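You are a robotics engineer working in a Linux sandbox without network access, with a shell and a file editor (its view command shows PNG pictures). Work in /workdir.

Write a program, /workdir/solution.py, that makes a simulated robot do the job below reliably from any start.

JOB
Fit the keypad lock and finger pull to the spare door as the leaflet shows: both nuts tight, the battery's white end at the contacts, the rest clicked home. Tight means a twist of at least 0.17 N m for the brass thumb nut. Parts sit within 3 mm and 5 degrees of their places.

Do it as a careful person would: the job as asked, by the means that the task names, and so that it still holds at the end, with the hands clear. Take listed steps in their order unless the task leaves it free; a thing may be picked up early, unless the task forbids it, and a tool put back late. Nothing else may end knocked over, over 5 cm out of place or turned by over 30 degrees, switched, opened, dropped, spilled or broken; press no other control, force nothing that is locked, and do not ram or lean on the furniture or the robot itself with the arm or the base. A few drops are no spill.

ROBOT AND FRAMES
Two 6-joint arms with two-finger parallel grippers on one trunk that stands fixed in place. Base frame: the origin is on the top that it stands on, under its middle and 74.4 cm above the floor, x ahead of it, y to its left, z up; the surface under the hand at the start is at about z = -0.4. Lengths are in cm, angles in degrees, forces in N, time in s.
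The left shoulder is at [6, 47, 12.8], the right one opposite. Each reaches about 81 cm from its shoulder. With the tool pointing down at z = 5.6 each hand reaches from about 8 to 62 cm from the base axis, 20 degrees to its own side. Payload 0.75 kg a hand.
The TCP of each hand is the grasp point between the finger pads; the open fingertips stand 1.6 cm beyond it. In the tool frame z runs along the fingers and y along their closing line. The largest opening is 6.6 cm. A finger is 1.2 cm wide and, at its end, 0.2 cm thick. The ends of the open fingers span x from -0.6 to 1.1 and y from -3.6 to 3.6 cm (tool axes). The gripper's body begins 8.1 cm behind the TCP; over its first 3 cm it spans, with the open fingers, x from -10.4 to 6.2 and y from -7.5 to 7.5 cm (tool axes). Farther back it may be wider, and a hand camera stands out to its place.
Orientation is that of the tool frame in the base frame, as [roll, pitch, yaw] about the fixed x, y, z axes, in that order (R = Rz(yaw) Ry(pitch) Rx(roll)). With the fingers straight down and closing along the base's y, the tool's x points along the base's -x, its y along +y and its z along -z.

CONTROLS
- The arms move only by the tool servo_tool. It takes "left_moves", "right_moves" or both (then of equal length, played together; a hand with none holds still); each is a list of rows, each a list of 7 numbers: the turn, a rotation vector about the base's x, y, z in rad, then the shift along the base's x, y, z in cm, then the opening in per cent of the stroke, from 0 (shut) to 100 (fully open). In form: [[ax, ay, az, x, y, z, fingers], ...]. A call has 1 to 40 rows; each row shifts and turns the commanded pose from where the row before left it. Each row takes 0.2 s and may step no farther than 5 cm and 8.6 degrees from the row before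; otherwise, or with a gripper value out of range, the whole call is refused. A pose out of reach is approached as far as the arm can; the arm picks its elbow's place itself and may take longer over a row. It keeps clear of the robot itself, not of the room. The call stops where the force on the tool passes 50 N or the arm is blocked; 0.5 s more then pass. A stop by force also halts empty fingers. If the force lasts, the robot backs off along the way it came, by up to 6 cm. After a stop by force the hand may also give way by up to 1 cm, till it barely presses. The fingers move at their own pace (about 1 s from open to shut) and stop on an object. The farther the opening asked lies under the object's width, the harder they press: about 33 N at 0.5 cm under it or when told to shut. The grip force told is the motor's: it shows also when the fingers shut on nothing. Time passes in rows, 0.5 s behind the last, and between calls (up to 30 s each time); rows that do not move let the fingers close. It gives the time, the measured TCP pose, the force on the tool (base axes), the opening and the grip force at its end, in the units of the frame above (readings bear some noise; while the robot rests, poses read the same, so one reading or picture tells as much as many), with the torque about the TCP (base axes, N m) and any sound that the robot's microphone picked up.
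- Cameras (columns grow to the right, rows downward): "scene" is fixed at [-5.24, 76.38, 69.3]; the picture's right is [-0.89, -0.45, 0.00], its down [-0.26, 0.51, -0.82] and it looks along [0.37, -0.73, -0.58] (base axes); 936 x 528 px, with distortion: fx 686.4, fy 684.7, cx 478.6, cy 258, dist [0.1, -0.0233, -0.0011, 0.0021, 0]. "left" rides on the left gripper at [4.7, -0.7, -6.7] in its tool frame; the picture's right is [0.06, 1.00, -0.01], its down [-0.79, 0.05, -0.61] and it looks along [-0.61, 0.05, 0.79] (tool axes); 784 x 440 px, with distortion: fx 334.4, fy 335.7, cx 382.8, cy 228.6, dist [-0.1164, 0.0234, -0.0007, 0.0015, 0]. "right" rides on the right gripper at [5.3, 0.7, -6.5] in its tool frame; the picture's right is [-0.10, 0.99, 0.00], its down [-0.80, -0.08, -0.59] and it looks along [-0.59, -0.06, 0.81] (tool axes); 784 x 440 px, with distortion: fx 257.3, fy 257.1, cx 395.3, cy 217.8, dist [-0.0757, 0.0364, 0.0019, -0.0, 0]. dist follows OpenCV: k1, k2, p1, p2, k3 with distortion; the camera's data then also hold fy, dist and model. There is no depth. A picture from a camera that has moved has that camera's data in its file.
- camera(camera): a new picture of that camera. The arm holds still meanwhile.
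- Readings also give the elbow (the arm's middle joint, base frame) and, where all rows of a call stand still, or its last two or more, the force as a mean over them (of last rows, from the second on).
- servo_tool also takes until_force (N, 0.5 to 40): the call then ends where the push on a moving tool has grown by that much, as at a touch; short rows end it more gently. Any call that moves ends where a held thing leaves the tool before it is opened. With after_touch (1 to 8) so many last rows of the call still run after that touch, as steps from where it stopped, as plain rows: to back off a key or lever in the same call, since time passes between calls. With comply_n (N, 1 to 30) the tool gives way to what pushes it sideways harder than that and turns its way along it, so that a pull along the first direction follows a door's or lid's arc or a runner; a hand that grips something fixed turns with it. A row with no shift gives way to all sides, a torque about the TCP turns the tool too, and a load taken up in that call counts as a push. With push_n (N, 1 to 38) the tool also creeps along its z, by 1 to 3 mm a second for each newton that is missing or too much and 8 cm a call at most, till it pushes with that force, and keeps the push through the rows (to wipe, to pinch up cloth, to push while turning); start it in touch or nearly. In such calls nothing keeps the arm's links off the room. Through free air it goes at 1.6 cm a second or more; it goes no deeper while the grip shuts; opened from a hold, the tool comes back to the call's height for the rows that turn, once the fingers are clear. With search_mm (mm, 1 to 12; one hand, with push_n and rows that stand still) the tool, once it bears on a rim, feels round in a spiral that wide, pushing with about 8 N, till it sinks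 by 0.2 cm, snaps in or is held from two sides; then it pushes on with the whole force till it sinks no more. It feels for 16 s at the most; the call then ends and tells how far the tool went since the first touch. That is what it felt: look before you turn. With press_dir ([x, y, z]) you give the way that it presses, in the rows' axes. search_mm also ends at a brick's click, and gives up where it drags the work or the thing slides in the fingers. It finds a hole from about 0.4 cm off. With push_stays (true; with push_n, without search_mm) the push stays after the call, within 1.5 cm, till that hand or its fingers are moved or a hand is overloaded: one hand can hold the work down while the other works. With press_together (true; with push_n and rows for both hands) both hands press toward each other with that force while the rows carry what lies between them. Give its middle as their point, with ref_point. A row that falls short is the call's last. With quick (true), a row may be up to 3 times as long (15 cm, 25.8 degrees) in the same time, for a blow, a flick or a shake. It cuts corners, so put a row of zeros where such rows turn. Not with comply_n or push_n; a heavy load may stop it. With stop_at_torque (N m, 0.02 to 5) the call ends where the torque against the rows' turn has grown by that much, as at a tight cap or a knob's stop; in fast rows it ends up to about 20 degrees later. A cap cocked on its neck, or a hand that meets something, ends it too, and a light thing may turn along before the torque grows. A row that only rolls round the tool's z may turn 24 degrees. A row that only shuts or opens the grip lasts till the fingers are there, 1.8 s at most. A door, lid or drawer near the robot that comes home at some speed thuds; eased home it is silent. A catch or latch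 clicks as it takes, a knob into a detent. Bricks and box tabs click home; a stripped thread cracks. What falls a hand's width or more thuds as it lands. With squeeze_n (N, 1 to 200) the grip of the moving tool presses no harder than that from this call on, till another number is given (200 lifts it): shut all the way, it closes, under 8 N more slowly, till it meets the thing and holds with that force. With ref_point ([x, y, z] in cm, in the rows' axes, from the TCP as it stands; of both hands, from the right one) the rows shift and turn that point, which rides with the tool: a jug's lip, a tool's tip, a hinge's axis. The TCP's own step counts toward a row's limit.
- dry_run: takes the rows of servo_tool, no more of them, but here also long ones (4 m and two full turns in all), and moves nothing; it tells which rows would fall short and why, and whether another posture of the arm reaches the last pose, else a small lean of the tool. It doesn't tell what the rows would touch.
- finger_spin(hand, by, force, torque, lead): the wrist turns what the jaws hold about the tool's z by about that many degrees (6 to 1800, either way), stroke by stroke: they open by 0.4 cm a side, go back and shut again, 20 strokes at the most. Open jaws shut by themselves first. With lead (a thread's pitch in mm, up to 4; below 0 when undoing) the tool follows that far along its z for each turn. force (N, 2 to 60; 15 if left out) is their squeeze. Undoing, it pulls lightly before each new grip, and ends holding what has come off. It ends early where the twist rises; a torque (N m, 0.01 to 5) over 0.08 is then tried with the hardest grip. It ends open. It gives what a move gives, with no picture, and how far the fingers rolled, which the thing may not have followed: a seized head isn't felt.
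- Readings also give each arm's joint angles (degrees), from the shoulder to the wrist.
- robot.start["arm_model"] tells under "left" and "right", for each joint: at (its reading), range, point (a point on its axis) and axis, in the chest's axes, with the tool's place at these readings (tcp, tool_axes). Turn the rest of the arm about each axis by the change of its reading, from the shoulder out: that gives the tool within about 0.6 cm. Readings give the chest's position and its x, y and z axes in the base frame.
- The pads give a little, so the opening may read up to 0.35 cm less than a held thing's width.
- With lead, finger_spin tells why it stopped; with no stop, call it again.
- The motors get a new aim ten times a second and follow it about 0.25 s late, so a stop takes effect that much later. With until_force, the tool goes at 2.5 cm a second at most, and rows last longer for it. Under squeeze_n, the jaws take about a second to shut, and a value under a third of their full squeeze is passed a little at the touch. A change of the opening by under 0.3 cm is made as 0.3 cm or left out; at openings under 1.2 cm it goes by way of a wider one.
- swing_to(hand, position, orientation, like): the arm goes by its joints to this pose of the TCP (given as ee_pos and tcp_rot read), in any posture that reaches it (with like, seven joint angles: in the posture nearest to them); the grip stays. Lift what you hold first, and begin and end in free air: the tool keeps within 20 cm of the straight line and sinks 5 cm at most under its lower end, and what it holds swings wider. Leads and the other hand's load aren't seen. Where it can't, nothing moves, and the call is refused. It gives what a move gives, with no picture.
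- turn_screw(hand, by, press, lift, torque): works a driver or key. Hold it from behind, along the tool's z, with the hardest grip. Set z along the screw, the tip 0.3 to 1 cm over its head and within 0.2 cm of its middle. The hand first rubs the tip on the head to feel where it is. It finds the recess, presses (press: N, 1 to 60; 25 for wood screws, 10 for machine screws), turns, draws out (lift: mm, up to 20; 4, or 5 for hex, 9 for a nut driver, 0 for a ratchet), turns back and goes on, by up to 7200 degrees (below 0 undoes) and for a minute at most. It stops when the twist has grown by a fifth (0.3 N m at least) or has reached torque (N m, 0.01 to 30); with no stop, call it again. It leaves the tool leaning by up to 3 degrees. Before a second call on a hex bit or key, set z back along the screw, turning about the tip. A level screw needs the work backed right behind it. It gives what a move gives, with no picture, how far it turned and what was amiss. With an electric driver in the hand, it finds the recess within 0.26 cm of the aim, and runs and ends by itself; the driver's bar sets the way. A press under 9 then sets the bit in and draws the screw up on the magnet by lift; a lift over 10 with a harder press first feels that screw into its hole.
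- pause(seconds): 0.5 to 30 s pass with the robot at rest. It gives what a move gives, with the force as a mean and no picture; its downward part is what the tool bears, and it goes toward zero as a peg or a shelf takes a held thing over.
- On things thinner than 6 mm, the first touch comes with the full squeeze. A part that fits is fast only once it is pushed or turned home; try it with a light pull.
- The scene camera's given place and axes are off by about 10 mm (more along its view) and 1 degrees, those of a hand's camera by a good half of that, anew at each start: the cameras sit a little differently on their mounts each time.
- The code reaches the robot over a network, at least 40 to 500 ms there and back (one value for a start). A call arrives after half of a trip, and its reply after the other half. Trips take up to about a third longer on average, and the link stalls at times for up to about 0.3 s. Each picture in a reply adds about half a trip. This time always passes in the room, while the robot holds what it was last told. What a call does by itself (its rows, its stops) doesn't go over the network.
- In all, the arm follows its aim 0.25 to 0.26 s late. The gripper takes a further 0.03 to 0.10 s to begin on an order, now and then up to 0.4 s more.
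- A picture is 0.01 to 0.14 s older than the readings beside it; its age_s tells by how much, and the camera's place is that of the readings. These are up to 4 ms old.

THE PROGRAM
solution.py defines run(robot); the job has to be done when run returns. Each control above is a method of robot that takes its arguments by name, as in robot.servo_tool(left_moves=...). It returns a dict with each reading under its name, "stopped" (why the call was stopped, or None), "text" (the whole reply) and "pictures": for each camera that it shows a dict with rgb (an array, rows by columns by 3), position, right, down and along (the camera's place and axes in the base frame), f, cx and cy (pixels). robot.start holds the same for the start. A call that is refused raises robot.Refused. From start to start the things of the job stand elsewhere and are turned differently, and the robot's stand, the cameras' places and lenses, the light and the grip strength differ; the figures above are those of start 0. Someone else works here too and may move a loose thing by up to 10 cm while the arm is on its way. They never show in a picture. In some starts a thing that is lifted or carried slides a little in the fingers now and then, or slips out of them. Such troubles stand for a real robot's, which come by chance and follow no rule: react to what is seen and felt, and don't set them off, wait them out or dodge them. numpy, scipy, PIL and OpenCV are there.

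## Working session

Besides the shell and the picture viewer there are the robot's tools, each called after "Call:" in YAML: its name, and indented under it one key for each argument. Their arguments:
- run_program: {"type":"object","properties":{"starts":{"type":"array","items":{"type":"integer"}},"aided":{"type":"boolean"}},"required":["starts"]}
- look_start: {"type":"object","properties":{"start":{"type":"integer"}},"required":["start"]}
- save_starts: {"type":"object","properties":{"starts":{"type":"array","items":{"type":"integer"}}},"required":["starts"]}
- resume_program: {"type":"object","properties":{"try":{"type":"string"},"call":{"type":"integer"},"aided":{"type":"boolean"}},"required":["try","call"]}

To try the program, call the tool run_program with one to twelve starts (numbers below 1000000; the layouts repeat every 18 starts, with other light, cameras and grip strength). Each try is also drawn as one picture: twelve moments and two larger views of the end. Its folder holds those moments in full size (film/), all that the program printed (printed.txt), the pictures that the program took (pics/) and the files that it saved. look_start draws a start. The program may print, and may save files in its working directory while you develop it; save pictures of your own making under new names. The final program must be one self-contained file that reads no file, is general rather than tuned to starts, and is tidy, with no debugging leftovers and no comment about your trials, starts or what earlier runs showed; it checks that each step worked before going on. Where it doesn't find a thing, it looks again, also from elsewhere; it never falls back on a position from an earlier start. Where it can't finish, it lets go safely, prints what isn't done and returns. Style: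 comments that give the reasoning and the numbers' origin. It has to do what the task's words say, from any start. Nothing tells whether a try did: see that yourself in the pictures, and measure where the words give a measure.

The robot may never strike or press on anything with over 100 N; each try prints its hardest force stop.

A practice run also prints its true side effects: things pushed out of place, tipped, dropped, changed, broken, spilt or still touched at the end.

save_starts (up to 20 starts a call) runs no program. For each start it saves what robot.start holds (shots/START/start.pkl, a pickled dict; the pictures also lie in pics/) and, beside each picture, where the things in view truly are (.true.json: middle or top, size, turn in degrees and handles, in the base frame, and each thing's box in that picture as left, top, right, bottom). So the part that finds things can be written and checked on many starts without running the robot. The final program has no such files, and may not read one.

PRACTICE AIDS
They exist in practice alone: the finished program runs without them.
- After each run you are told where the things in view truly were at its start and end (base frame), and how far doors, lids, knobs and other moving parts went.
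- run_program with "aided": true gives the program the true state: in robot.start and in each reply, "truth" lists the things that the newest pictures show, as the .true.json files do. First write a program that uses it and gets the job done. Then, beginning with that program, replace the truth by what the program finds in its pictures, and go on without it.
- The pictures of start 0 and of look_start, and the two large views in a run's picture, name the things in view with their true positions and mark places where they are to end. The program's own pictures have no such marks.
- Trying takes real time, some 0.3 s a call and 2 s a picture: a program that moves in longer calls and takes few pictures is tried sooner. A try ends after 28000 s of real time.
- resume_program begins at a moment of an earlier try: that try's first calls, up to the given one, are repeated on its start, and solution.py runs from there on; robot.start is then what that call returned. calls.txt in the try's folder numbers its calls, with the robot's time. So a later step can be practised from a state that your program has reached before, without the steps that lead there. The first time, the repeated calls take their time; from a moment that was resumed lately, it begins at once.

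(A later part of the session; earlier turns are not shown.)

```bash
cd /workdir && ls && wc -l src/* && cat dev/build.py && cat src/a_geom.py src/b_shapes.py
```

```text
dev
pics
runs
shots
solution.py
src
start0
   144 src/a_geom.py
   301 src/b_shapes.py
   222 src/c_vision.py
   229 src/d_world.py
   210 src/e_motion.py
   184 src/f_plan.py
   370 src/g_hands.py
   362 src/h_job.py
  2022 total
import glob,sys,re
s=''.join(open(f).read().rstrip('\n')+'\n\n\n' for f in sorted(glob.glob('/workdir/src/[a-z]_*.py')))
if len(sys.argv)>1 and sys.argv[1]=='final':
    s='\n'.join(l for l in s.split('\n') if not l.endswith('# dev')).rstrip('\n')+'\n'
else:
    for f in sys.argv[1:]: s+=open(f).read()+'\n'
    s+=open('/workdir/dev/hook.py').read()
open('/workdir/solution.py','w').write(s); compile(s,'solution.py','exec')
import re
from functools import lru_cache, partial
from itertools import accumulate, product
from typing import NamedTuple

import cv2
import numpy as np
from scipy.linalg import block_diag
from scipy.ndimage import gaussian_filter1d
from scipy.spatial.transform import Rotation

# ------------------------------------------------------------------------------------------
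# Poses: 4 x 4 matrices in cm. A small change of pose is a twist (turn in rad, shift in cm).
# ------------------------------------------------------------------------------------------

DEG = np.pi / 180
UP = np.array([0.0, 0.0, 1.0])


def rot(vector):
    return cv2.Rodrigues(np.asarray(vector, float))[0]


def rotvec(matrix):
    return Rotation.from_matrix(matrix).as_rotvec()


def pose(rotation, position):
    out = np.eye(4)
    out[:3, :3], out[:3, 3] = rotation, position
    return out


def at(x=0.0, y=0.0, z=0.0, yaw=0.0):
    """A level pose."""
    c, s = np.cos(yaw), np.sin(yaw)
    return np.array([[c, -s, 0, x], [s, c, 0, y], [0, 0, 1, z], [0, 0, 0, 1.0]])


def inv(T):
    return pose(T[:3, :3].T, -T[:3, :3].T @ T[:3, 3])


def place(T, points):
    return np.asarray(points) @ T[:3, :3].T + T[:3, 3]


def yaw_of(T):
    return np.arctan2(T[1, 0], T[0, 0])


def tilt_of(T):
    return np.arccos(np.clip(T[2, 2], -1, 1))


def levelled(T):
    return at(*T[:3, 3], yaw_of(T))


def wrap(angle, period=2 * np.pi):
    return (angle + period / 2) % period - period / 2


def from_twist(twist):
    return pose(rot(twist[:3]), twist[3:6])


def to_twist(T):
    return np.r_[rotvec(T[:3, :3]), T[:3, 3]]


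def adjoint(T):
    """Takes a twist given in the frame T into the frame that T is given in."""
    out = np.zeros((6, 6))
    out[:3, :3] = out[3:, 3:] = T[:3, :3]
    x, y, z = T[:3, 3]
    out[3:, :3] = np.array([[0, -z, y], [z, 0, -x], [-y, x, 0]]) @ T[:3, :3]
    return out


def norm(vectors):
    return np.linalg.norm(vectors, axis=-1)


def unit(vectors):
    return vectors / np.maximum(norm(vectors), 1e-9)[..., None]


# ------------------------------------------------------------------------------------------
# The arm. The lengths are those of robot.start["arm_model"], with its fixed third joint left
# out: waist, shoulder, elbow, forearm roll, wrist pitch, wrist roll.
# ------------------------------------------------------------------------------------------

SIDE = {"left": 1, "right": -1}
SHOULDER = {hand: np.array([6.0, 47.0 * side, 12.8]) for hand, side in SIDE.items()}
UPPER_ARM = np.array([5.955, 0.0, 30.0])
FOREARM, HAND = 30.0, 19.97
JOINT_LOW = np.array([-175, -104, 2, -175, -105, -175]) * DEG
JOINT_HIGH = np.array([175, 70, 178, 175, 126, 175]) * DEG
FLANGE_TO_TOOL = np.array([[0, 0, 1], [0, 1, 0], [-1, 0, 0.0]])
DOWN = pose(np.diag([-1.0, 1, -1]), [0, 0, 0])  # fingers down, the camera looking along +x


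def forward(hand, q):
    """The tool's pose, the six joint axes and a point on each axis."""
    side = SIDE[hand]
    waist = rot([0, 0, -side * q[0]])
    upper = waist @ rot([0, q[1], 0])
    fore = upper @ rot([0, q[2] - np.pi / 2, 0]) @ rot([-side * q[3], 0, 0])
    flange = fore @ rot([0, q[4], 0]) @ rot([-side * q[5], 0, 0])
    shoulder = SHOULDER[hand]
    elbow = shoulder + upper @ UPPER_ARM
    wrist = elbow + FOREARM * fore[:, 0]
    axes = np.array([-side * UP, waist[:, 1], waist[:, 1],
                     -side * fore[:, 0], fore[:, 1], -side * flange[:, 0]])
    points = np.array([shoulder, shoulder, elbow, wrist, wrist, wrist])
    return pose(flange @ FLANGE_TO_TOOL, wrist + HAND * flange[:, 0]), axes, points


def jacobian(hand, q):
    """The tool's twist, in its own frame, for a turn of each joint."""
    tool, axes, points = forward(hand, q)
    R = tool[:3, :3]
    return np.hstack([axes @ R, np.cross(axes, tool[:3, 3] - points) @ R]).T


def inverse(hand, tool):
    """Joint angles with the elbow up and the wrist bent down; None beyond the arm's length."""
    side = SIDE[hand]
    reach = tool[:3, 3] - HAND * tool[:3, 2] - SHOULDER[hand]
    upper, span = norm(UPPER_ARM), norm(reach)
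    if not 1.0 < span < upper + FOREARM:
        return None
    heading = np.arctan2(reach[1], reach[0])
    crook = np.arctan2(UPPER_ARM[0], UPPER_ARM[2])
    shoulder = (np.arctan2(norm(reach[:2]), reach[2]) - crook
                - np.arccos((upper**2 + span**2 - FOREARM**2) / (2 * upper * span)))
    elbow = np.pi + crook - np.arccos((upper**2 + FOREARM**2 - span**2) / (2 * upper * FOREARM))
    fore = rot([0, 0, heading]) @ rot([0, shoulder + elbow - np.pi / 2, 0])
    M = fore.T @ tool[:3, :3] @ FLANGE_TO_TOOL.T
    return np.array([-side * heading, shoulder, elbow, -side * np.arctan2(M[1, 0], -M[2, 0]),
                     np.arccos(np.clip(M[0, 0], -1, 1)), -side * np.arctan2(M[0, 1], M[0, 2])])


# ------------------------------------------------------------------------------------------
# Shapes. Every thing is a few upright convex prisms. Its edges are rows of
# [point (3), tangent (3), outward direction (3), shade, length, stretch]: the picture is more
# of that shade inside the edge than outside, and a stretch is one straight side or one circle.
# ------------------------------------------------------------------------------------------

DARK, LIGHT, BLUE, BRASS, RED, GREEN, ANY = range(7)
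# Mixes of red, green and blue. Those of the colours are nought on greys, so shadows drop out.
SHADES = np.array([[-1 / 3] * 3, [1 / 3] * 3, [-1, 0, 1], [0.5, 0.5, -1], [1, -1, 0],
                   [-0.8, 1, -0.2], [0, 0, 0]], np.float32)


def rect(length, width, x=0.0, y=0.0):
    return np.array([[1, -1], [1, 1], [-1, 1], [-1, -1]]) * [length / 2, width / 2] + [x, y]


def disc(diameter, x=0.0, y=0.0, sides=24):
    """A polygon whose sides touch the circle."""
    angles = (np.arange(sides) + 0.5) * 2 * np.pi / sides
    return np.c_[np.cos(angles), np.sin(angles)] * diameter / 2 / np.cos(np.pi / sides) + [x, y]


def walls(polygon):
    """The sides of an anticlockwise polygon and their outward normals."""
    sides = np.roll(polygon, -1, axis=0) - polygon
    return sides, unit(sides[:, ::-1] * [1, -1])


def line(start, end, outward, shade, step=0.3):
    start, end = np.asarray(start, float), np.asarray(end, float)
    length = norm(end - start)
    count = max(1, int(length / step + 0.437))
    rows = np.empty((count, 12))
    rows[:, :3] = start + np.outer((np.arange(count) + 1) / (count + 1), end - start)
    rows[:, 3:] = *((end - start) / length), *outward, shade, length / (count + 1), 0
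    rows[0, 11] = 1
    return rows


def rim(polygon, height, shade, step=0.3, keep=None):
    """The edges round a polygon; each side may lie at a height of its own."""
    sides, normals = walls(polygon)
    heights = np.broadcast_to(height, len(polygon))
    keep = np.ones(len(polygon), bool) if keep is None else np.asarray(keep, bool)
    if len(polygon) > 8:
        zeros = np.zeros(len(polygon))
        rows = np.c_[polygon + sides / 2, heights, unit(sides), zeros, normals, zeros,
                     zeros + shade, norm(sides), zeros][keep]
        rows[::6, 11] = 1
        return rows
    return np.vstack([np.empty((0, 12))] + [
        line([*corner, z], [*(corner + side), z], [*normal, 0], shade, step)
        for corner, side, normal, z, kept in zip(polygon, sides, normals, heights, keep) if kept])


def facing(polygon, eye):
    return ((eye[:2] - polygon) * walls(polygon)[1]).sum(1) > 0


def silhouette(polygon, low, high, eye, shade, step=0.3, foot=True):
    """The outline of a prism: the edges between a face that is seen and one that is not."""
    front = facing(polygon, eye)
    normals = walls(polygon)[1]
    rows = [rim(polygon, high, shade, step, front != (eye[2] > high)),
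            rim(polygon, low, shade, step, foot & (front != (eye[2] < low)))]
    rows[0][:, 8], rows[1][:, 8] = 1, -1
    for i in np.flatnonzero(front != np.roll(front, 1)):
        outward = [*(normals[i] + normals[i - 1]), 0]
        rows.append(line([*polygon[i], low], [*polygon[i], high], outward, shade, step))
    return np.vstack(rows)


def floor_seen(polygon, low, high, eye, shade):
    """The outline of what shows of a pit's floor: near walls by their top, far ones by the foot."""
    near = facing(polygon, eye)
    rows = rim(polygon, np.where(near, high, low), shade)
    rays = rows[:, :3] - eye
    normals = walls(polygon)[1]
    keep = np.ones(len(rows), bool)
    for z in (low, high):
        hits = eye[:2] + rays[:, :2] * ((z - eye[2]) / rays[:, 2:])
        keep &= (hits @ normals.T - (polygon * normals).sum(1)).max(1) < 0.01
    return rows[keep]


def hidden(points, eye, solids, margin=-0.03):
    """Which points lie behind one of the prisms (polygon, low, high), grown by the margin."""
    out = np.zeros(len(points), bool)
    for polygon, low, high in solids:
        normals = walls(polygon)[1]
        faces = np.vstack([np.c_[normals, np.zeros(len(normals))], UP, -UP])
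        room = np.r_[(polygon * normals).sum(1), high, -low] + margin - faces @ eye
        rate = (points - eye) @ faces.T + 1e-12
        crossing = room / rate
        enter = np.where(rate < 0, crossing, 0).max(1)
        leave = np.where(rate > 0, crossing, 1).min(1)
        out |= np.maximum(enter, 0) < np.minimum(leave, 1)
    return out


# The sizes below are the kit's, measured from many close pictures. A part's frame has its origin
# in the middle of its underside and x along its length, toward the end that goes away from the
# robot on the leaflet. Of each: solids; face, the height of its most telling edges; period, the
# turn after which it looks the same; cell, the grain in cm at which it is sought.


class Door:
    """The origin is the middle of the slot, on the top face; the lock goes on the +y side."""
    name, face, period, cell = "door", 0.0, 2 * np.pi, 0.5
    HEIGHT, THICK, LOCK_Y, STUD_X, STUD_TOP = 3.8, 1.8, 7.5, 6.6, 2.2
    leaf, slot, label = rect(36, 37, 0, -5.02), rect(9.36, 2.36), rect(5.24, 7.44, 10, -11.5)
    clamps = [(rect(2.4, 3.78, x, 14.61), 0, 0.3) for x in (-13, 13)]
    blocks = [(rect(2.4, 2.9, x, 15.05), -3.8, 0) for x in (-13, 13)]
    battens = [(rect(3.6, 44, x, -5), -3.8, -1.8) for x in (-13, 13)]
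    hinges = [(rect(5, 0.6, x, -23.85), -1.3, -0.3) for x in (-12, 12)]
    studs = [(rect(0.5, 0.5, x, 7.5), 0, 2.2) for x in (-STUD_X, STUD_X)]
    solids = [(leaf, -THICK, 0)] + clamps + blocks + battens + hinges + studs

    def edges(self, eye):
        rows = [rim(self.slot, 0, DARK, 0.4), rim(self.label, 0, LIGHT, 0.5),
                rim(self.leaf, -0.06, ANY, 1.2)]
        rows += [rim(top, high, DARK, 0.5, ~facing(top, eye)) for top, _, high in self.clamps]
        rows = np.vstack(rows)
        return rows[~hidden(rows[:, :3], eye, self.clamps + self.blocks)]


class Pull:
    name, face, period, cell = "finger pull", 2.0, np.pi, 0.25
    flange, body = (rect(10.16, 3.15), 1.55, 1.97), (rect(9.3, 2.2), 0, 1.55)
    solids = [flange, body]

    def edges(self, eye):
        rows = np.vstack([silhouette(*self.flange, eye, BLUE), silhouette(*self.body, eye, BLUE),
                          rim(rect(8.62, 1.78), 2.0, DARK)])
        return rows[~hidden(rows[:, :3], eye, self.solids)]


class Plate:
    name, face, period, cell = "lock plate", 1.3, 2 * np.pi, 0.2
    TOP, FRAME_X, SPINDLE_X = 1.0, 1.81, -3.41
    body, frame = (rect(16.8, 5.04), 0, TOP), (rect(5.55, 3.34, FRAME_X), TOP, 1.59)
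    contacts = (rect(0.3, 2.1, 4.42), TOP, 2.4)
    spindle = (rect(0.68, 0.68, SPINDLE_X), TOP, 4.38)
    solids = [(rect(17.4, 5.6), 0, 0.3), body, frame, contacts, spindle]

    def edges(self, eye):
        rows = np.vstack([silhouette(*self.frame, eye, DARK), silhouette(*self.spindle, eye, BRASS),
                          floor_seen(rect(4.98, 2.77, self.FRAME_X), *self.frame[1:], eye, LIGHT),
                          rim(self.body[0], self.TOP, ANY, 0.7)]
                         + [rim(disc(0.75, side * Door.STUD_X, 0, 12), self.TOP, DARK)
                            for side in (-1, 1)])
        return rows[~hidden(rows[:, :3], eye, [self.body, self.contacts, self.spindle])]


class Nut:
    name, face, period, cell = "thumb nut", 1.3, 0.0, 0.15
    solids = [(disc(2.5), 0, 1.4)]
    knurl = (disc(2.42, sides=37), 0.25, 1.33)

    def edges(self, eye):
        hole = rim(disc(0.65), 1.4 if eye[2] > 0.7 else 0, DARK)
        return np.vstack([silhouette(*self.knurl, eye, BRASS), hole])


class Battery:
    """A green block with a white band on top at its +x end, and two terminals beyond that."""
    name, face, period, cell = "battery", 1.75, 2 * np.pi, 0.2
    BAND = 0.8
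    body = (rect(4.45, 2.6, -0.175), 0, 1.75)
    solids = [body]
    marks = np.vstack([rim(rect(1.1, 2.5, 1.5), 1.75, LIGHT, 0.15, (1, 1, 0, 1)),
                       line([BAND, -1.2, 1.75], [BAND, 1.2, 1.75], [1, 0, 0], GREEN)])

    def edges(self, eye):
        rows = silhouette(*self.body, eye, GREEN, 0.2)
        if eye[2] < self.face:
            return rows
        green = rows[:, 0] < np.where(rows[:, 2] > 1.7, self.BAND, 2.0)
        return np.vstack([rows[green], self.marks])


class Cover:
    name, face, period, cell = "keypad cover", 3.0, 2 * np.pi, 0.25
    TOP = 2.9
    body = (rect(17.4, 5.56), 0, TOP)
    solids = [body]
    marks = np.vstack([rim(rect(1.45, 1.23, 1.3 + 1.867 * i, 1.564 * j), 3.04, LIGHT, 0.7)
                       for i in range(4) for j in (-1, 0, 1)]
                      + [rim(disc(1.35, Plate.SPINDLE_X), TOP, ANY)])

    def edges(self, eye):
        rows = silhouette(*self.body, eye, DARK, 0.4)
        return np.vstack([self.marks, rows]) if eye[2] > self.TOP else rows


class Knob:
    """The keyway runs along x; the underside has the square hole for the spindle."""
    name, face, period, cell = "knob", 2.5, np.pi, 0.1
    solids = [(disc(3.2), 0, 2.5)]
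    band = (disc(3.2, sides=12), 0, 2.25)
    top = np.vstack([rim(disc(2.95), 2.5, ANY), rim(rect(0.845, 0.225), 2.5, DARK, 0.08)])

    def edges(self, eye):
        # Seen from above, the shiny side mirrors the bench, so that the foot does not show.
        rows = silhouette(*self.band, eye, ANY, 0.5, foot=eye[2] < 1.3 * norm(eye[:2]))
        if eye[2] > self.face:
            return np.vstack([self.top, rows[rows[:, 2] < 2.2]])
        return np.vstack([rows, rim(rect(0.8, 0.8), 0, DARK, 0.15)]) if eye[2] < 0 else rows


class Key:
    """The red bow is a thin core, padded all round; the blade shows only from the side."""
    name, face, period, cell = "key", 3.0, np.pi, 0.15
    PADDING = 0.25
    core = (rect(1.9, 0.1), 1.92, 3.62)
    corners = np.array([[0.95 * x, 0, 2.77 + 0.85 * z, 0.707 * x, 0, -0.707 * z, x, 0, z, RED, 0.1, 1]
                        for x in (-1, 1) for z in (-1, 1)])
    solids = [(rect(2.4, 0.6), 1.67, 3.87), (rect(0.8, 0.2), 0, 1.67)]
    blade = np.vstack([line([-0.41, 0, 0], [0.41, 0, 0], -UP, ANY, 0.2)]
                      + [line([x, 0, low], [x, 0, high], [x, 0, 0], ANY, 0.2)
                         for half, low, high in ((0.41, 0, 1.1), (0.62, 1.1, 1.6)) for x in (-half, half)])

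    def edges(self, eye):
        front = np.r_[0, np.sign(eye[1]), np.zeros(10)]
        rows = np.vstack([silhouette(*self.core, eye, RED, 0.15), self.corners])
        outward = unit(np.cross(rows[:, 3:6], rows[:, :3] - eye))
        rows[:, 6:9] = outward * np.sign((outward * rows[:, 6:9]).sum(1))[:, None]
        rows[:, :3] += self.PADDING * rows[:, 6:9]
        return np.vstack([rows, self.blade + 0.1 * front]) if abs(eye[1]) > eye[2] - 2 else rows


class Stand:
    name, face, period, cell = "key stand", 1.8, np.pi / 2, 0.2
    KEY_FOOT = 0.7
    solids = [(rect(4.4, 4.4), 0, 1.8)]

    def edges(self, eye):
        return silhouette(*self.solids[0], eye, BRASS)


@lru_cache
def shape_points(shape):
    return np.vstack([rim(polygon, z, ANY, 0.7)[:, :3] for polygon, low, high in shape.solids
                      for z in (low, high - 0.05)]
                     + [np.c_[polygon, np.full(len(polygon), (low + high) / 2)]
                        for polygon, low, high in shape.solids if len(polygon) == 4])


def radius_of(shape):
    return max(norm(polygon).max() for polygon, _, _ in shape.solids)


def underside(shape, T):
    return place(T, shape_points(shape))[:, 2].min()


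def resting(shape, rotation):
    """The pose of a shape that is turned like this and rests on the origin."""
    points = shape_points(shape) @ rotation.T
    return pose(rotation, -points.min(0) - np.ptp(points, axis=0) * [0.5, 0.5, 0])


class Tipped:
    """A shape that leans or lies on another face, in a level frame under its middle."""
    period = 2 * np.pi

    def __init__(self, shape, rotation):
        size = np.ptp(shape_points(shape) @ rotation.T, axis=0)
        self.shape, self.inner = shape, resting(shape, rotation)
        self.solids = [(rect(*size[:2]), 0, size[2])]
        self.face, self.cell = 0.6 * size[2], shape.cell

    def edges(self, eye):
        rows = self.shape.edges(place(inv(self.inner), eye))
        turn = self.inner[:3, :3].T
        return np.c_[place(self.inner, rows[:, :3]), rows[:, 3:6] @ turn, rows[:, 6:9] @ turn,
                     rows[:, 9:]]


DOOR, PULL, PLATE, NUT, BATTERY = Door(), Pull(), Plate(), Nut(), Battery()
COVER, KNOB, KEY, STAND = Cover(), Knob(), Key(), Stand()

TIP = 1.58  # the fingertips' z in the tool frame
# Corners of one finger: x, y outward from its pad, z.
FINGER = np.array([[-0.15, -0.02, 1.6], [0.9, -0.02, 1.6], [-0.15, 0.3, 1.6], [0.9, 0.3, 1.6],
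                   [1.4, 0.2, -0.9], [1.4, 1.5, -0.9], [-1.7, 0.4, -2.4], [-1.7, 2.0, -2.4],
                   [2.1, 0.6, -4], [2.1, 3.8, -4], [-3.6, 0.9, -8], [-3.6, 3.8, -8]])


def finger_edges(width):
    rows = []
    for side in (1, -1):
        tip_a, tip_b, back, flank, front = (
            np.array([[-0.13, -0.01, 1.55], [0.85, 0, 1.57], [-1.59, 0.396, -2.4],
                      [0.85, 0.172, 1.57], [1.33, 1.271, -0.9]]) + [0, width / 2, 0]) * [1, side, 1]
        rows += [line(tip_a, tip_b, [0, -side, 1], DARK, 0.12),
                 line(tip_a, back, [-1, -side, 0], DARK, 0.2),
                 line(flank, front, [1, 0, 0], DARK, 0.2)]
    return np.vstack(rows)
```

```bash
cd /workdir && cat src/c_vision.py src/d_world.py
```

```text
# ------------------------------------------------------------------------------------------
# Pictures: seeking a shape by the directions of its edges, and fitting it to a part of a pixel.
# ------------------------------------------------------------------------------------------

FAINT = 0.008  # the least edge, as a share of the picture's middle brightness for each pixel


class View:
    """One picture of a hand's camera, with the arm's readings at that moment."""

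    def __init__(self, hand, picture, joints, width, holding=()):
        self.hand, self.joints, self.width, self.lens = hand, joints, width, picture
        self.holding = holding  # (shape, its pose in the tool's frame), if any
        image = np.asarray(picture["rgb"], np.float32)
        # The upper part is mostly bench or door, both grey: it sets brightness and colour cast.
        self.image = image / np.maximum(np.median(image[:200:3, ::3], axis=(0, 1)), 30)
        self.clear = np.zeros(image.shape[:2], np.uint8)
        self.clear[4:-4, 4:-4] = 1

    def project(self, points):
        lens = self.lens
        depth = np.maximum(points[..., 2], 0.1)
        x, y = points[..., 0] / depth, points[..., 1] / depth
        k1, k2, p1, p2, k3 = lens.get("dist", np.zeros(5))
        r = np.minimum(x * x + y * y, 5)
        gain = 1 + r * (k1 + r * (k2 + r * k3))
        u = (x * gain + 2 * p1 * x * y + p2 * (r + 2 * x * x)) * lens["f"] + lens["cx"]
        v = (y * gain + p1 * (r + 2 * y * y) + 2 * p2 * x * y) * lens.get("fy", lens["f"])
        return np.stack([u, v + lens["cy"]], -1)

    def blot(self, mask, corners):
        """Clears from the mask what a convex body covers (its corners in the camera's frame)."""
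        points = np.vstack([(corners + share * (corners[:, None] - corners)).reshape(-1, 3)
                            for share in (0.25, 0.5)] + [corners])
        points = points[points[:, 2] > 0.5]
        if len(points):
            pixels = np.clip(self.project(points), -2e4, 2e4).astype(np.int32)
            cv2.fillConvexPoly(mask, cv2.convexHull(pixels), 0)
            cv2.polylines(mask, [cv2.convexHull(pixels)], True, 0, 5)

    def blot_fingers(self, mount):
        for side in (1, -1):
            corners = (FINGER + [0, self.width / 2, 0]) * [1, side, 1]
            self.blot(self.clear, place(inv(mount), corners))

    def shows(self, pixels):
        columns, rows = np.clip(pixels, 0, np.array(self.clear.shape[::-1]) - 1).astype(int).T
        return self.clear[rows, columns] > 0

    def edge_offsets(self, pixels, normals, spans, shades, reach):
        """How far along each normal the picture's edge lies, and how strong it is."""
        steps = np.arange(-reach - 2, reach + 2.01, 0.5)
        grid = (pixels[:, None, None] + normals[:, None, None] * steps[:, None, None]
                + spans[:, None, None] * np.linspace(-0.4, 0.4, 5)[:, None])
        grid = grid.reshape(len(pixels), -1, 2).astype(np.float32)
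        cuts = cv2.remap(self.image, grid, None, cv2.INTER_CUBIC, borderMode=cv2.BORDER_REPLICATE)
        cuts = cuts.reshape(len(pixels), len(steps), 5, 3).mean(2)
        fall = -2 * gaussian_filter1d(cuts, 1.5, axis=1, order=1, mode="nearest")
        fall = np.where((shades == ANY)[:, None], norm(fall) / np.sqrt(3),
                        np.einsum("ndc,nc->nd", fall, SHADES[shades]))
        peak = (fall >= np.roll(fall, 1, 1)) & (fall >= np.roll(fall, -1, 1)) & (abs(steps) <= reach)
        best = np.clip(np.argmax(peak * fall / (1 + (steps / reach)**2), 1), 1, len(steps) - 2)
        each = np.arange(len(pixels))
        before, top, after = fall[each, best - 1], fall[each, best], fall[each, best + 1]
        offsets = steps[best] + 0.25 * (before - after) / np.minimum(before - 2 * top + after, -1e-9)
        strengths = top * peak[each, best]
        return np.where(strengths > FAINT, offsets, 0), np.where(strengths > FAINT, strengths, 0)

    def equations(self, T, rows, reach):
        """Weighted rows [slope to T's twist, offset] of the edges in view, and which agree."""
        stretch = np.cumsum(rows[:, 11]).astype(int)
        shown = self.shows(self.project(place(T, rows[:, :3])))
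        if not shown.any():
            return np.zeros((0, 7)), np.zeros(0, bool)
        rows, stretch = rows[shown], stretch[shown]
        points = place(T, rows[:, :3])
        pixels = self.project(points)
        slopes = np.stack([self.project(points + 0.01 * axis) - pixels for axis in T[:3, :3].T], 2)
        slopes /= 0.01
        tangents = np.einsum("nij,nj->ni", slopes, rows[:, 3:6])
        normals = unit(tangents[:, ::-1] * [1, -1])
        normals *= np.sign(np.einsum("ni,nij,nj->n", normals, slopes, rows[:, 6:9]))[:, None]
        offsets, strengths = self.edge_offsets(pixels, normals, tangents * rows[:, 10:11],
                                               rows[:, 9].astype(int), reach)
        slopes = np.einsum("ni,nij->nj", normals, slopes)
        # Besides the grain of each edge (0.4 px), a whole stretch may be off together: by blur
        # (0.2 px) and by rounded edges and the error of the size (0.015 cm). So most of what a
        # stretch has in common is taken out, and its direction keeps the full weight.
        bias = np.hypot(0.2, 0.015 * norm(slopes))
        weights = np.minimum(1, strengths / (4 * FAINT)) / 0.4**2
        weights /= 1 + offsets**2 / (bias**2 + (reach / 4)**2)
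        table = np.c_[np.cross(rows[:, :3], slopes), slopes, offsets]
        mates = (stretch[:, None] == stretch) * (weights + 1e-9)
        total = mates.sum(1)
        table -= mates @ table * ((1 - (1 + total * bias**2)**-0.5) / total)[:, None]
        table *= np.sqrt(weights)[:, None]
        return table, (strengths > 0) & (abs(offsets) < 0.3 + 2 * bias)


class Fit:
    """The pose, in a camera's frame, at which a shape's edges lie best on some pictures.

    shots: for each picture its view, that camera's frame as seen in it, and edges(eye). doubt: how
    far each part of the twist may be from the start. Afterwards root @ twist - target is the
    misfit, in sigmas, that the pictures alone give a pose near this one; share is the part of the
    edges in view that agree, and count their number.
    """

    def __init__(self, shots, start, doubt, reaches):
        self.pose = start
        prior = np.diag(1 / np.asarray(doubt, float))
        for reach in reaches:
            seen = [frame @ self.pose for _, frame, _ in shots]
            tables, agree = zip(*[view.equations(T, edges(inv(T)[:3, 3]), reach)
                                  for (view, _, edges), T in zip(shots, seen)])
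            table = np.linalg.qr(np.vstack(tables + (np.zeros((7, 7)),)), mode="r")[:6]
            self.root = table[:, :6]
            pull_back = prior @ to_twist(inv(self.pose) @ start)
            step = np.linalg.lstsq(np.vstack([self.root, prior]), np.r_[table[:, 6], pull_back],
                                   rcond=None)[0]
            self.pose = self.pose @ from_twist(step)
            self.target = table[:, 6] - self.root @ step
        agree = np.concatenate(agree)
        self.count, self.share = int(agree.sum()), float(agree.sum() / max(len(agree), 1))
        self.merit = self.count * self.share**3


def find_mount(views, stated):
    """The camera's pose on the tool, from the fingers: its stated place may be 2 cm off."""
    steps = np.arange(-3, 3.1, 0.2)
    shifts = np.stack(np.meshgrid(steps, steps, steps), -1).reshape(-1, 1, 3)
    scores = -0.5 * len(views) * norm(shifts[:, 0])
    for view in views:
        rows = finger_edges(view.width)[::2]
        grey = cv2.GaussianBlur(view.image.mean(2), (0, 0), 2)
        outward = unit(rows[:, 6:9]) * 0.2
        for sign in (1, -1):
            points = place(inv(stated), rows[:, :3] + sign * outward) - shifts @ stated[:3, :3]
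            shade = cv2.remap(grey, view.project(points).astype(np.float32), None, cv2.INTER_LINEAR,
                              borderMode=cv2.BORDER_REPLICATE)
            scores = scores + sign * np.minimum(shade, 1).sum(1)
    start = inv(at(*shifts[scores.argmax(), 0]) @ stated)
    shots = [(view, np.eye(4), lambda _, width=view.width: finger_edges(width)) for view in views]
    return Fit(shots, start, [0.4 * DEG] * 3 + [0.5] * 3, (16, 12, 12, 8, 8, 4, 3, 2, 2))


class PlanView:
    """A picture laid out on a level plane, with how strongly each cell is an edge of each kind."""
    WAYS = 16

    def __init__(self, view, mask, camera, height, low, high, cell):
        self.eye, self.height, self.low, self.cell = camera[:3, 3], height, low, cell
        x, y = np.mgrid[low[0]:high[0]:cell, low[1]:high[1]:cell].astype(np.float32)
        points = place(inv(camera).astype(np.float32), np.stack([x, y, 0 * x + height], -1))
        pixels = view.project(points).astype(np.float32)
        blur = max(0.6, 0.5 * cell * view.lens["f"] / max(self.eye[2] - height, 5))
        image = cv2.remap(cv2.GaussianBlur(view.image, (0, 0), blur), pixels, None, cv2.INTER_LINEAR)
        self.shown = cv2.erode(cv2.remap(mask, pixels, None, cv2.INTER_NEAREST), None)
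        self.slopes = [cv2.Sobel(image, -1, 0, 1) / -8, cv2.Sobel(image, -1, 1, 0) / -8]
        self.falls, self.maps = {}, {}

    def response(self, shade, way):
        if shade not in self.falls:
            x, y = (slope @ SHADES[LIGHT if shade == ANY else shade] for slope in self.slopes)
            size = np.hypot(x, y) + 1e-6
            self.falls[shade] = x / size, y / size, size / (size + (0.02 if shade == ANY else 0.04))
        if (shade, way) not in self.maps:
            x, y, strength = self.falls[shade]
            angle = way * 2 * np.pi / self.WAYS
            along = x * float(np.cos(angle)) + y * float(np.sin(angle))
            along = abs(along) if shade == ANY else np.maximum(along, 0)
            sharp = along * along * along * strength
            # A cell's leeway; and what cannot be seen counts a little more than bare bench.
            self.maps[shade, way] = np.where(self.shown, 0.3 * sharp + 0.7 * cv2.dilate(sharp, None),
                                             np.float32(0.15))
        return self.maps[shade, way]

    def match(self, shape, T, cells):
        """The best score of the shape within so many cells of the pose T, and the pose there."""
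        rows = shape.edges(place(inv(T), self.eye))
        rows = rows[::1 + len(rows) // 90]
        rays = [place(T, rows[:, :3] + 0.01 * step) - self.eye
                for step in (0, rows[:, 3:6], rows[:, 6:9])]
        points, ahead, out = (self.eye[:2] + ray[:, :2] * (self.height - self.eye[2]) / ray[:, 2:]
                              for ray in rays)
        normals = (ahead - points)[:, ::-1] * [1, -1]
        normals *= np.sign((normals * (out - points)).sum(1))[:, None]
        ways = np.round(np.arctan2(normals[:, 1], normals[:, 0]) * self.WAYS / (2 * np.pi))
        corners = np.round((points - self.low) / self.cell).astype(int) - cells
        size = 2 * cells + 1
        total = np.zeros((size, size), np.float32)
        for (i, j), shade, way in zip(corners.tolist(), rows[:, 9].astype(int).tolist(),
                                      (ways.astype(int) % self.WAYS).tolist()):
            window = self.response(shade, way)[max(i, 0):i + size, max(j, 0):j + size]
            if window.shape == total.shape:
                total += window
        best = np.array(np.unravel_index(total.argmax(), total.shape))
        return total.max() / len(rows), at(*(best - cells) * self.cell) @ T


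def seek(view, mask, camera, shape, centre, radius, spread=np.pi):
    """Likely (score, pose) of a shape round a level pose, the best first."""
    size = radius_of(shape)
    margin = radius + size + 4
    plan = PlanView(view, mask, camera, centre[2, 3] + shape.face, centre[:2, 3] - margin,
                    centre[:2, 3] + margin, shape.cell)
    spread = min(spread, shape.period / 2)
    turns = int(2 * spread * size / (3 * shape.cell)) + 1
    yaws = ((np.arange(turns) + 0.5) / turns * 2 - 1) * spread
    # A thing looks the same only while it is seen from much the same side: so go tile by tile.
    tiles = int(np.ceil(radius / (0.2 * (camera[2, 3] - centre[2, 3]))))
    middles = ((np.arange(tiles) + 0.5) / tiles * 2 - 1) * radius
    cells = int(radius / tiles / shape.cell) + 1
    found = []
    for T in (at(x, y) @ centre for x in middles for y in middles):
        i, j = ((T[:2, 3] - plan.low) / shape.cell).astype(int)
        steep = norm(T[:2, 3] - camera[:2, 3]) < 2 * (camera[2, 3] - centre[2, 3])
        if steep and plan.shown[i - cells:i + cells, j - cells:j + cells].any():
            found += [plan.match(shape, T @ at(yaw=yaw), cells) for yaw in yaws]
    return sorted(found, key=lambda item: -item[0])


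# ------------------------------------------------------------------------------------------
# The world. The hands are not where the motors read them, by up to 6 degrees. But the error
# repeats: it is that of arms whose links are each set a little askew. So one least-squares fit
# to all pictures so far finds those errors together with the places of the things.
# ------------------------------------------------------------------------------------------

LINK_DOUBT = np.array([[0.5 * DEG] * 3 + [0.2] * 3] * 6 + [[0.3 * DEG] * 3 + [0.1] * 3])
LINK_DOUBT[range(1, 7), (2, 1, 1, 0, 1, 2)] = 3 * DEG  # about each joint's own axis
LINK_DOUBT = LINK_DOUBT.ravel()
VIEW_DOUBT = np.array([0.05 * DEG] * 3 + [0.015] * 3)  # what such a model leaves unexplained
NEAR_REACHES = (8, 6, 4, 3, 2, 2)  # how far, in pixels, edges are sought in each round of a fit
WIDE_REACHES = (16, 12, 12) + NEAR_REACHES


class Spot:
    """Where a shape stands: x, y, z and yaw on a parent spot, and how far each may be off."""

    def __init__(self, shape, parent, guess, doubt):
        self.shape, self.parent = shape, parent
        self.guess, self.doubt = np.array(guess, float), np.array(doubt, float)
        self.value = self.guess.copy()
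        self.tilt = np.eye(4)

    @property
    def level(self):
        return self.parent.pose @ at(*self.value) if self.parent else at(*self.value)

    @property
    def pose(self):
        return self.level @ self.tilt


class World:
    def __init__(self):
        self.mounts = {}
        self.errors = {hand: np.zeros(42) for hand in SIDE}
        self.bench = Spot(None, None, [0, 0, -0.4, 0], [1e-3, 1e-3, 1, 1e-5])
        self.door = None
        self.spots = [self.bench]  # all that ever were, for their pictures still tell of the arms
        self.present = []
        self.lost = {}  # the shapes that have to be sought, and where each was last
        self.heard = ""  # the sounds since this was last cleared
        self.sightings = []
        self.covariance = np.diag(self.doubts()**2)

    def doubts(self):
        return np.concatenate([LINK_DOUBT, LINK_DOUBT] + [spot.doubt for spot in self.spots])

    def add(self, shape, parent, T, doubt=(2, 2, 0.02, 0.5)):
        local = inv(parent.pose) @ T
        doubt = [*doubt[:3], doubt[3] if shape.period else 1e-4]
        spot = Spot(shape, parent, [*local[:3, 3], yaw_of(local)], doubt)
        spot.tilt = inv(spot.level) @ T
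        self.spots.append(spot)
        self.present.append(spot)
        self.covariance = block_diag(self.covariance, np.diag(spot.doubt**2))
        return spot

    def remove(self, spot):
        self.present = [other for other in self.present if other is not spot]

    def frames(self, hand, q):
        """The true frames of the arm's foot and six links; the last is the tool's."""
        side = SIDE[hand]
        links = [at(*SHOULDER[hand]), at(yaw=-side * q[0]), pose(rot([0, q[1], 0]), 0),
                 pose(rot([0, q[2] - np.pi / 2, 0]), UPPER_ARM),
                 pose(rot([-side * q[3], 0, 0]), [FOREARM, 0, 0]), pose(rot([0, q[4], 0]), 0),
                 pose(rot([-side * q[5], 0, 0]) @ FLANGE_TO_TOOL, [HAND, 0, 0])]
        errors = self.errors[hand].reshape(7, 6)
        return list(accumulate((link @ from_twist(e) for link, e in zip(links, errors)), np.matmul))

    def tool(self, hand, q):
        return self.frames(hand, q)[-1]

    def camera(self, view):
        return self.tool(view.hand, view.joints) @ self.mounts[view.hand]

    def joints(self, hand, tool):
        """The joint readings at which the tool is truly at this pose; None if out of reach."""
        nominal = tool
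        for _ in range(2):
            q = inverse(hand, nominal)
            if q is None:
                return None
            nominal = tool @ inv(self.tool(hand, q)) @ nominal
        for _ in range(4):
            miss = to_twist(inv(self.tool(hand, q)) @ tool)
            q = q + np.clip(np.linalg.lstsq(jacobian(hand, q), miss, rcond=1e-4)[0], -0.2, 0.2)
        return q if norm(miss[3:]) < 0.1 and all(q > JOINT_LOW) and all(q < JOINT_HIGH) else None

    def slopes(self, hand, frames, spot):
        """How the spot's pose, as that hand's camera sees it, changes with all the unknowns."""
        out = np.zeros((6, len(self.covariance)))
        back = inv(spot.pose)
        first = 0 if hand == "left" else 42
        out[:, first:first + 42] = -np.hstack([adjoint(back @ frame) for frame in frames])
        while spot:
            first = 84 + 4 * self.spots.index(spot)
            out[:, first:first + 4] = adjoint(
                back @ spot.level @ at(yaw=-spot.value[3]))[:, [3, 4, 5, 2]]
            spot = spot.parent
        return out

    def solve(self, latest, rounds=2, robust=True):
        """Fits everything; pictures from postures like that of the latest view count most."""
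        for _ in range(rounds):
            offsets = np.concatenate([self.errors["left"], self.errors["right"]]
                                     + [spot.value - spot.guess for spot in self.spots])
            normal, slope = np.diag(self.doubts()**-2), offsets / self.doubts()**2
            known = {}
            for hand, joints, spot, fit in self.sightings:
                if id(joints) not in known:
                    known[id(joints)] = self.frames(hand, joints)
                frames = known[id(joints)]
                in_tool = inv(frames[-1]) @ spot.pose
                misfit = fit.root @ to_twist(inv(self.mounts[hand] @ fit.pose) @ in_tool) - fit.target
                unlike = min(norm(joints - latest.joints), 1) if hand == latest.hand else 1
                blur = fit.root @ adjoint(inv(in_tool)) * VIEW_DOUBT * (1 + 3 * unlike)
                weight = np.linalg.inv(np.eye(6) + blur @ blur.T)
                if robust:  # a false sighting must not drag the rest along
                    weight /= 1 + misfit @ weight @ misfit / 16
                rows = fit.root @ self.slopes(hand, frames, spot)
                used = np.flatnonzero(rows.any(0))
                rows = rows[:, used]
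                normal[np.ix_(used, used)] += rows.T @ weight @ rows
                slope[used] += rows.T @ weight @ misfit
            self.covariance = np.linalg.inv(normal)
            step = self.covariance @ slope
            self.errors["left"] -= step[:42]
            self.errors["right"] -= step[42:84]
            for spot, change in zip(self.spots, step[84:].reshape(-1, 4)):
                spot.value -= change

    def fit(self, views, shape, T, doubt, reaches=NEAR_REACHES, own=None):
        """Fits a shape that is expected at T, leaving out the edges that other things hide."""
        def edges(view, eye):
            others = [(spot.shape, spot.pose) for spot in self.present if spot is not own]
            others += [(held, self.tool(view.hand, view.joints) @ grip)
                       for held, grip in view.holding if held is not own]
            rows = shape.edges(eye)
            for other, where in others:
                shift = inv(where) @ T
                # What a thing stands on or in touches its edges and must not count as hiding them.
                margin = -0.1 if other is DOOR or shift[2, 3] > 0.25 else 0.12
                rows = rows[~hidden(place(shift, rows[:, :3]), place(shift, eye), other.solids, margin)]
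            return rows

        camera = self.camera(views[0])
        shots = [(view, inv(self.camera(view)) @ camera, partial(edges, view)) for view in views]
        turns = [1, 1, 1 if shape.period else 1e-4, 1, 1, 1]
        fit = Fit(shots, inv(camera) @ T, np.multiply(doubt, turns), reaches)
        fit.root = fit.root * turns
        return fit

    def sight(self, view, spot, reaches=NEAR_REACHES):
        """Fits a spot's shape in a view, with as much freedom as there is doubt about it."""
        slopes = self.slopes(view.hand, self.frames(view.hand, view.joints), spot)
        doubt = np.sqrt(np.diag(slopes @ self.covariance @ slopes.T)) + 5 * VIEW_DOUBT
        return self.fit([view], spot.shape, spot.pose, doubt, reaches, spot)

    def agreement(self, views, shape, T, doubt):
        """The share of a shape's edges that agree at about this pose, in the best three views."""
        views = [view for view in views if view.shows(view.project(place(inv(self.camera(view)), T[:3, 3])))]
        fits = sorted((self.fit([view], shape, T, doubt) for view in views), key=lambda fit: -fit.merit)
        return np.mean([fit.share for fit in fits[:3] if fit.count > 15] or [0])

    def record(self, view, spot, fit):
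        self.sightings.append((view.hand, view.joints, spot, fit))

    def seek(self, view, shape, centre, radius, spread=np.pi, ignore=()):
        """Likely poses of a shape, looking past the fingers and the things already known."""
        camera, mask = self.camera(view), view.clear.copy()
        for spot in self.present:
            for polygon, low, high in spot.shape.solids:
                if spot not in ignore and spot.pose[2, 3] + high > centre[2, 3] + 0.5:
                    heights = (high,) if spot is self.door else (low, high)
                    corners = [[*xy, z] for xy in polygon[::1 + len(polygon) // 9] for z in heights]
                    view.blot(mask, place(inv(camera) @ spot.pose, corners))
        return seek(view, mask, camera, shape, centre, radius, spread)

    def find_door(self, views):
        """Finds the door, and by it the arms' errors. True if both hands have seen it well."""
        ahead = self.bench.pose @ at(34, 0, Door.HEIGHT)  # where both arms can work
        best = {}
        for view in views:
            for _, T in self.seek(view, DOOR, ahead, 16, 30 * DEG)[:1]:
                fit = self.fit([view], DOOR, T, [4 * DEG] * 3 + [2] * 3, WIDE_REACHES)
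                if fit.share > 0.8 and fit.merit > best.get(view.hand, [40])[0]:
                    best[view.hand] = fit.merit, view, T, fit
        if len(best) < 2:
            return False
        self.door = self.add(DOOR, self.bench, best["left"][2], (5, 5, 0.05, 0.3))
        for _, view, _, fit in best.values():
            self.record(view, self.door, fit)
        self.solve(view, 4, robust=False)
        for hand, (_, first, _, _) in best.items():
            rest = [view for view in views if view.hand == hand and view is not first]
            for view in sorted(rest, key=lambda view: norm(view.joints - first.joints)):
                fit = self.sight(view, self.door, WIDE_REACHES)
                if fit.share > 0.75 and fit.count > 30:
                    self.record(view, self.door, fit)
                    self.solve(view, robust=False)
        return True

    def candidates(self, shape, views, centre, radius, ignore=()):
        """(support, pose) where the views agree on a shape that lies as at centre; the best first."""
        if tilt_of(centre) > DEG:
            tipped = Tipped(shape, centre[:3, :3])
            found = self.candidates(tipped, views, centre @ inv(tipped.inner), radius, ignore)
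            return [(support, T @ tipped.inner) for support, T in found]
        found = [self.seek(view, shape, centre, radius, ignore=ignore)[:40] for view in views]
        found = [each for each in found if each]
        if not found:
            return []
        poses = [T for each in found for _, T in each]
        places = np.array([[*T[:2, 3], yaw_of(T)] for T in poses])
        support = np.array([0.01 * score for each in found for score, _ in each])
        for each in found:
            apart = places[:, None] - [[*T[:2, 3], yaw_of(T)] for _, T in each]
            turn = wrap(apart[..., 2], shape.period) if shape.period else 0
            alike = np.exp(-(norm(apart[..., :2]) / 1.2)**2 - (turn / 0.6)**2)
            support += (alike * [max(score - 0.25, 0)**2 for score, _ in each]).max(1)
        out = []
        for i in np.argsort(-support):
            if all(norm(places[i, :2] - T[:2, 3]) > 1.2 for _, T in out):
                out.append((np.sqrt(support[i]), poses[i]))
        return out
```

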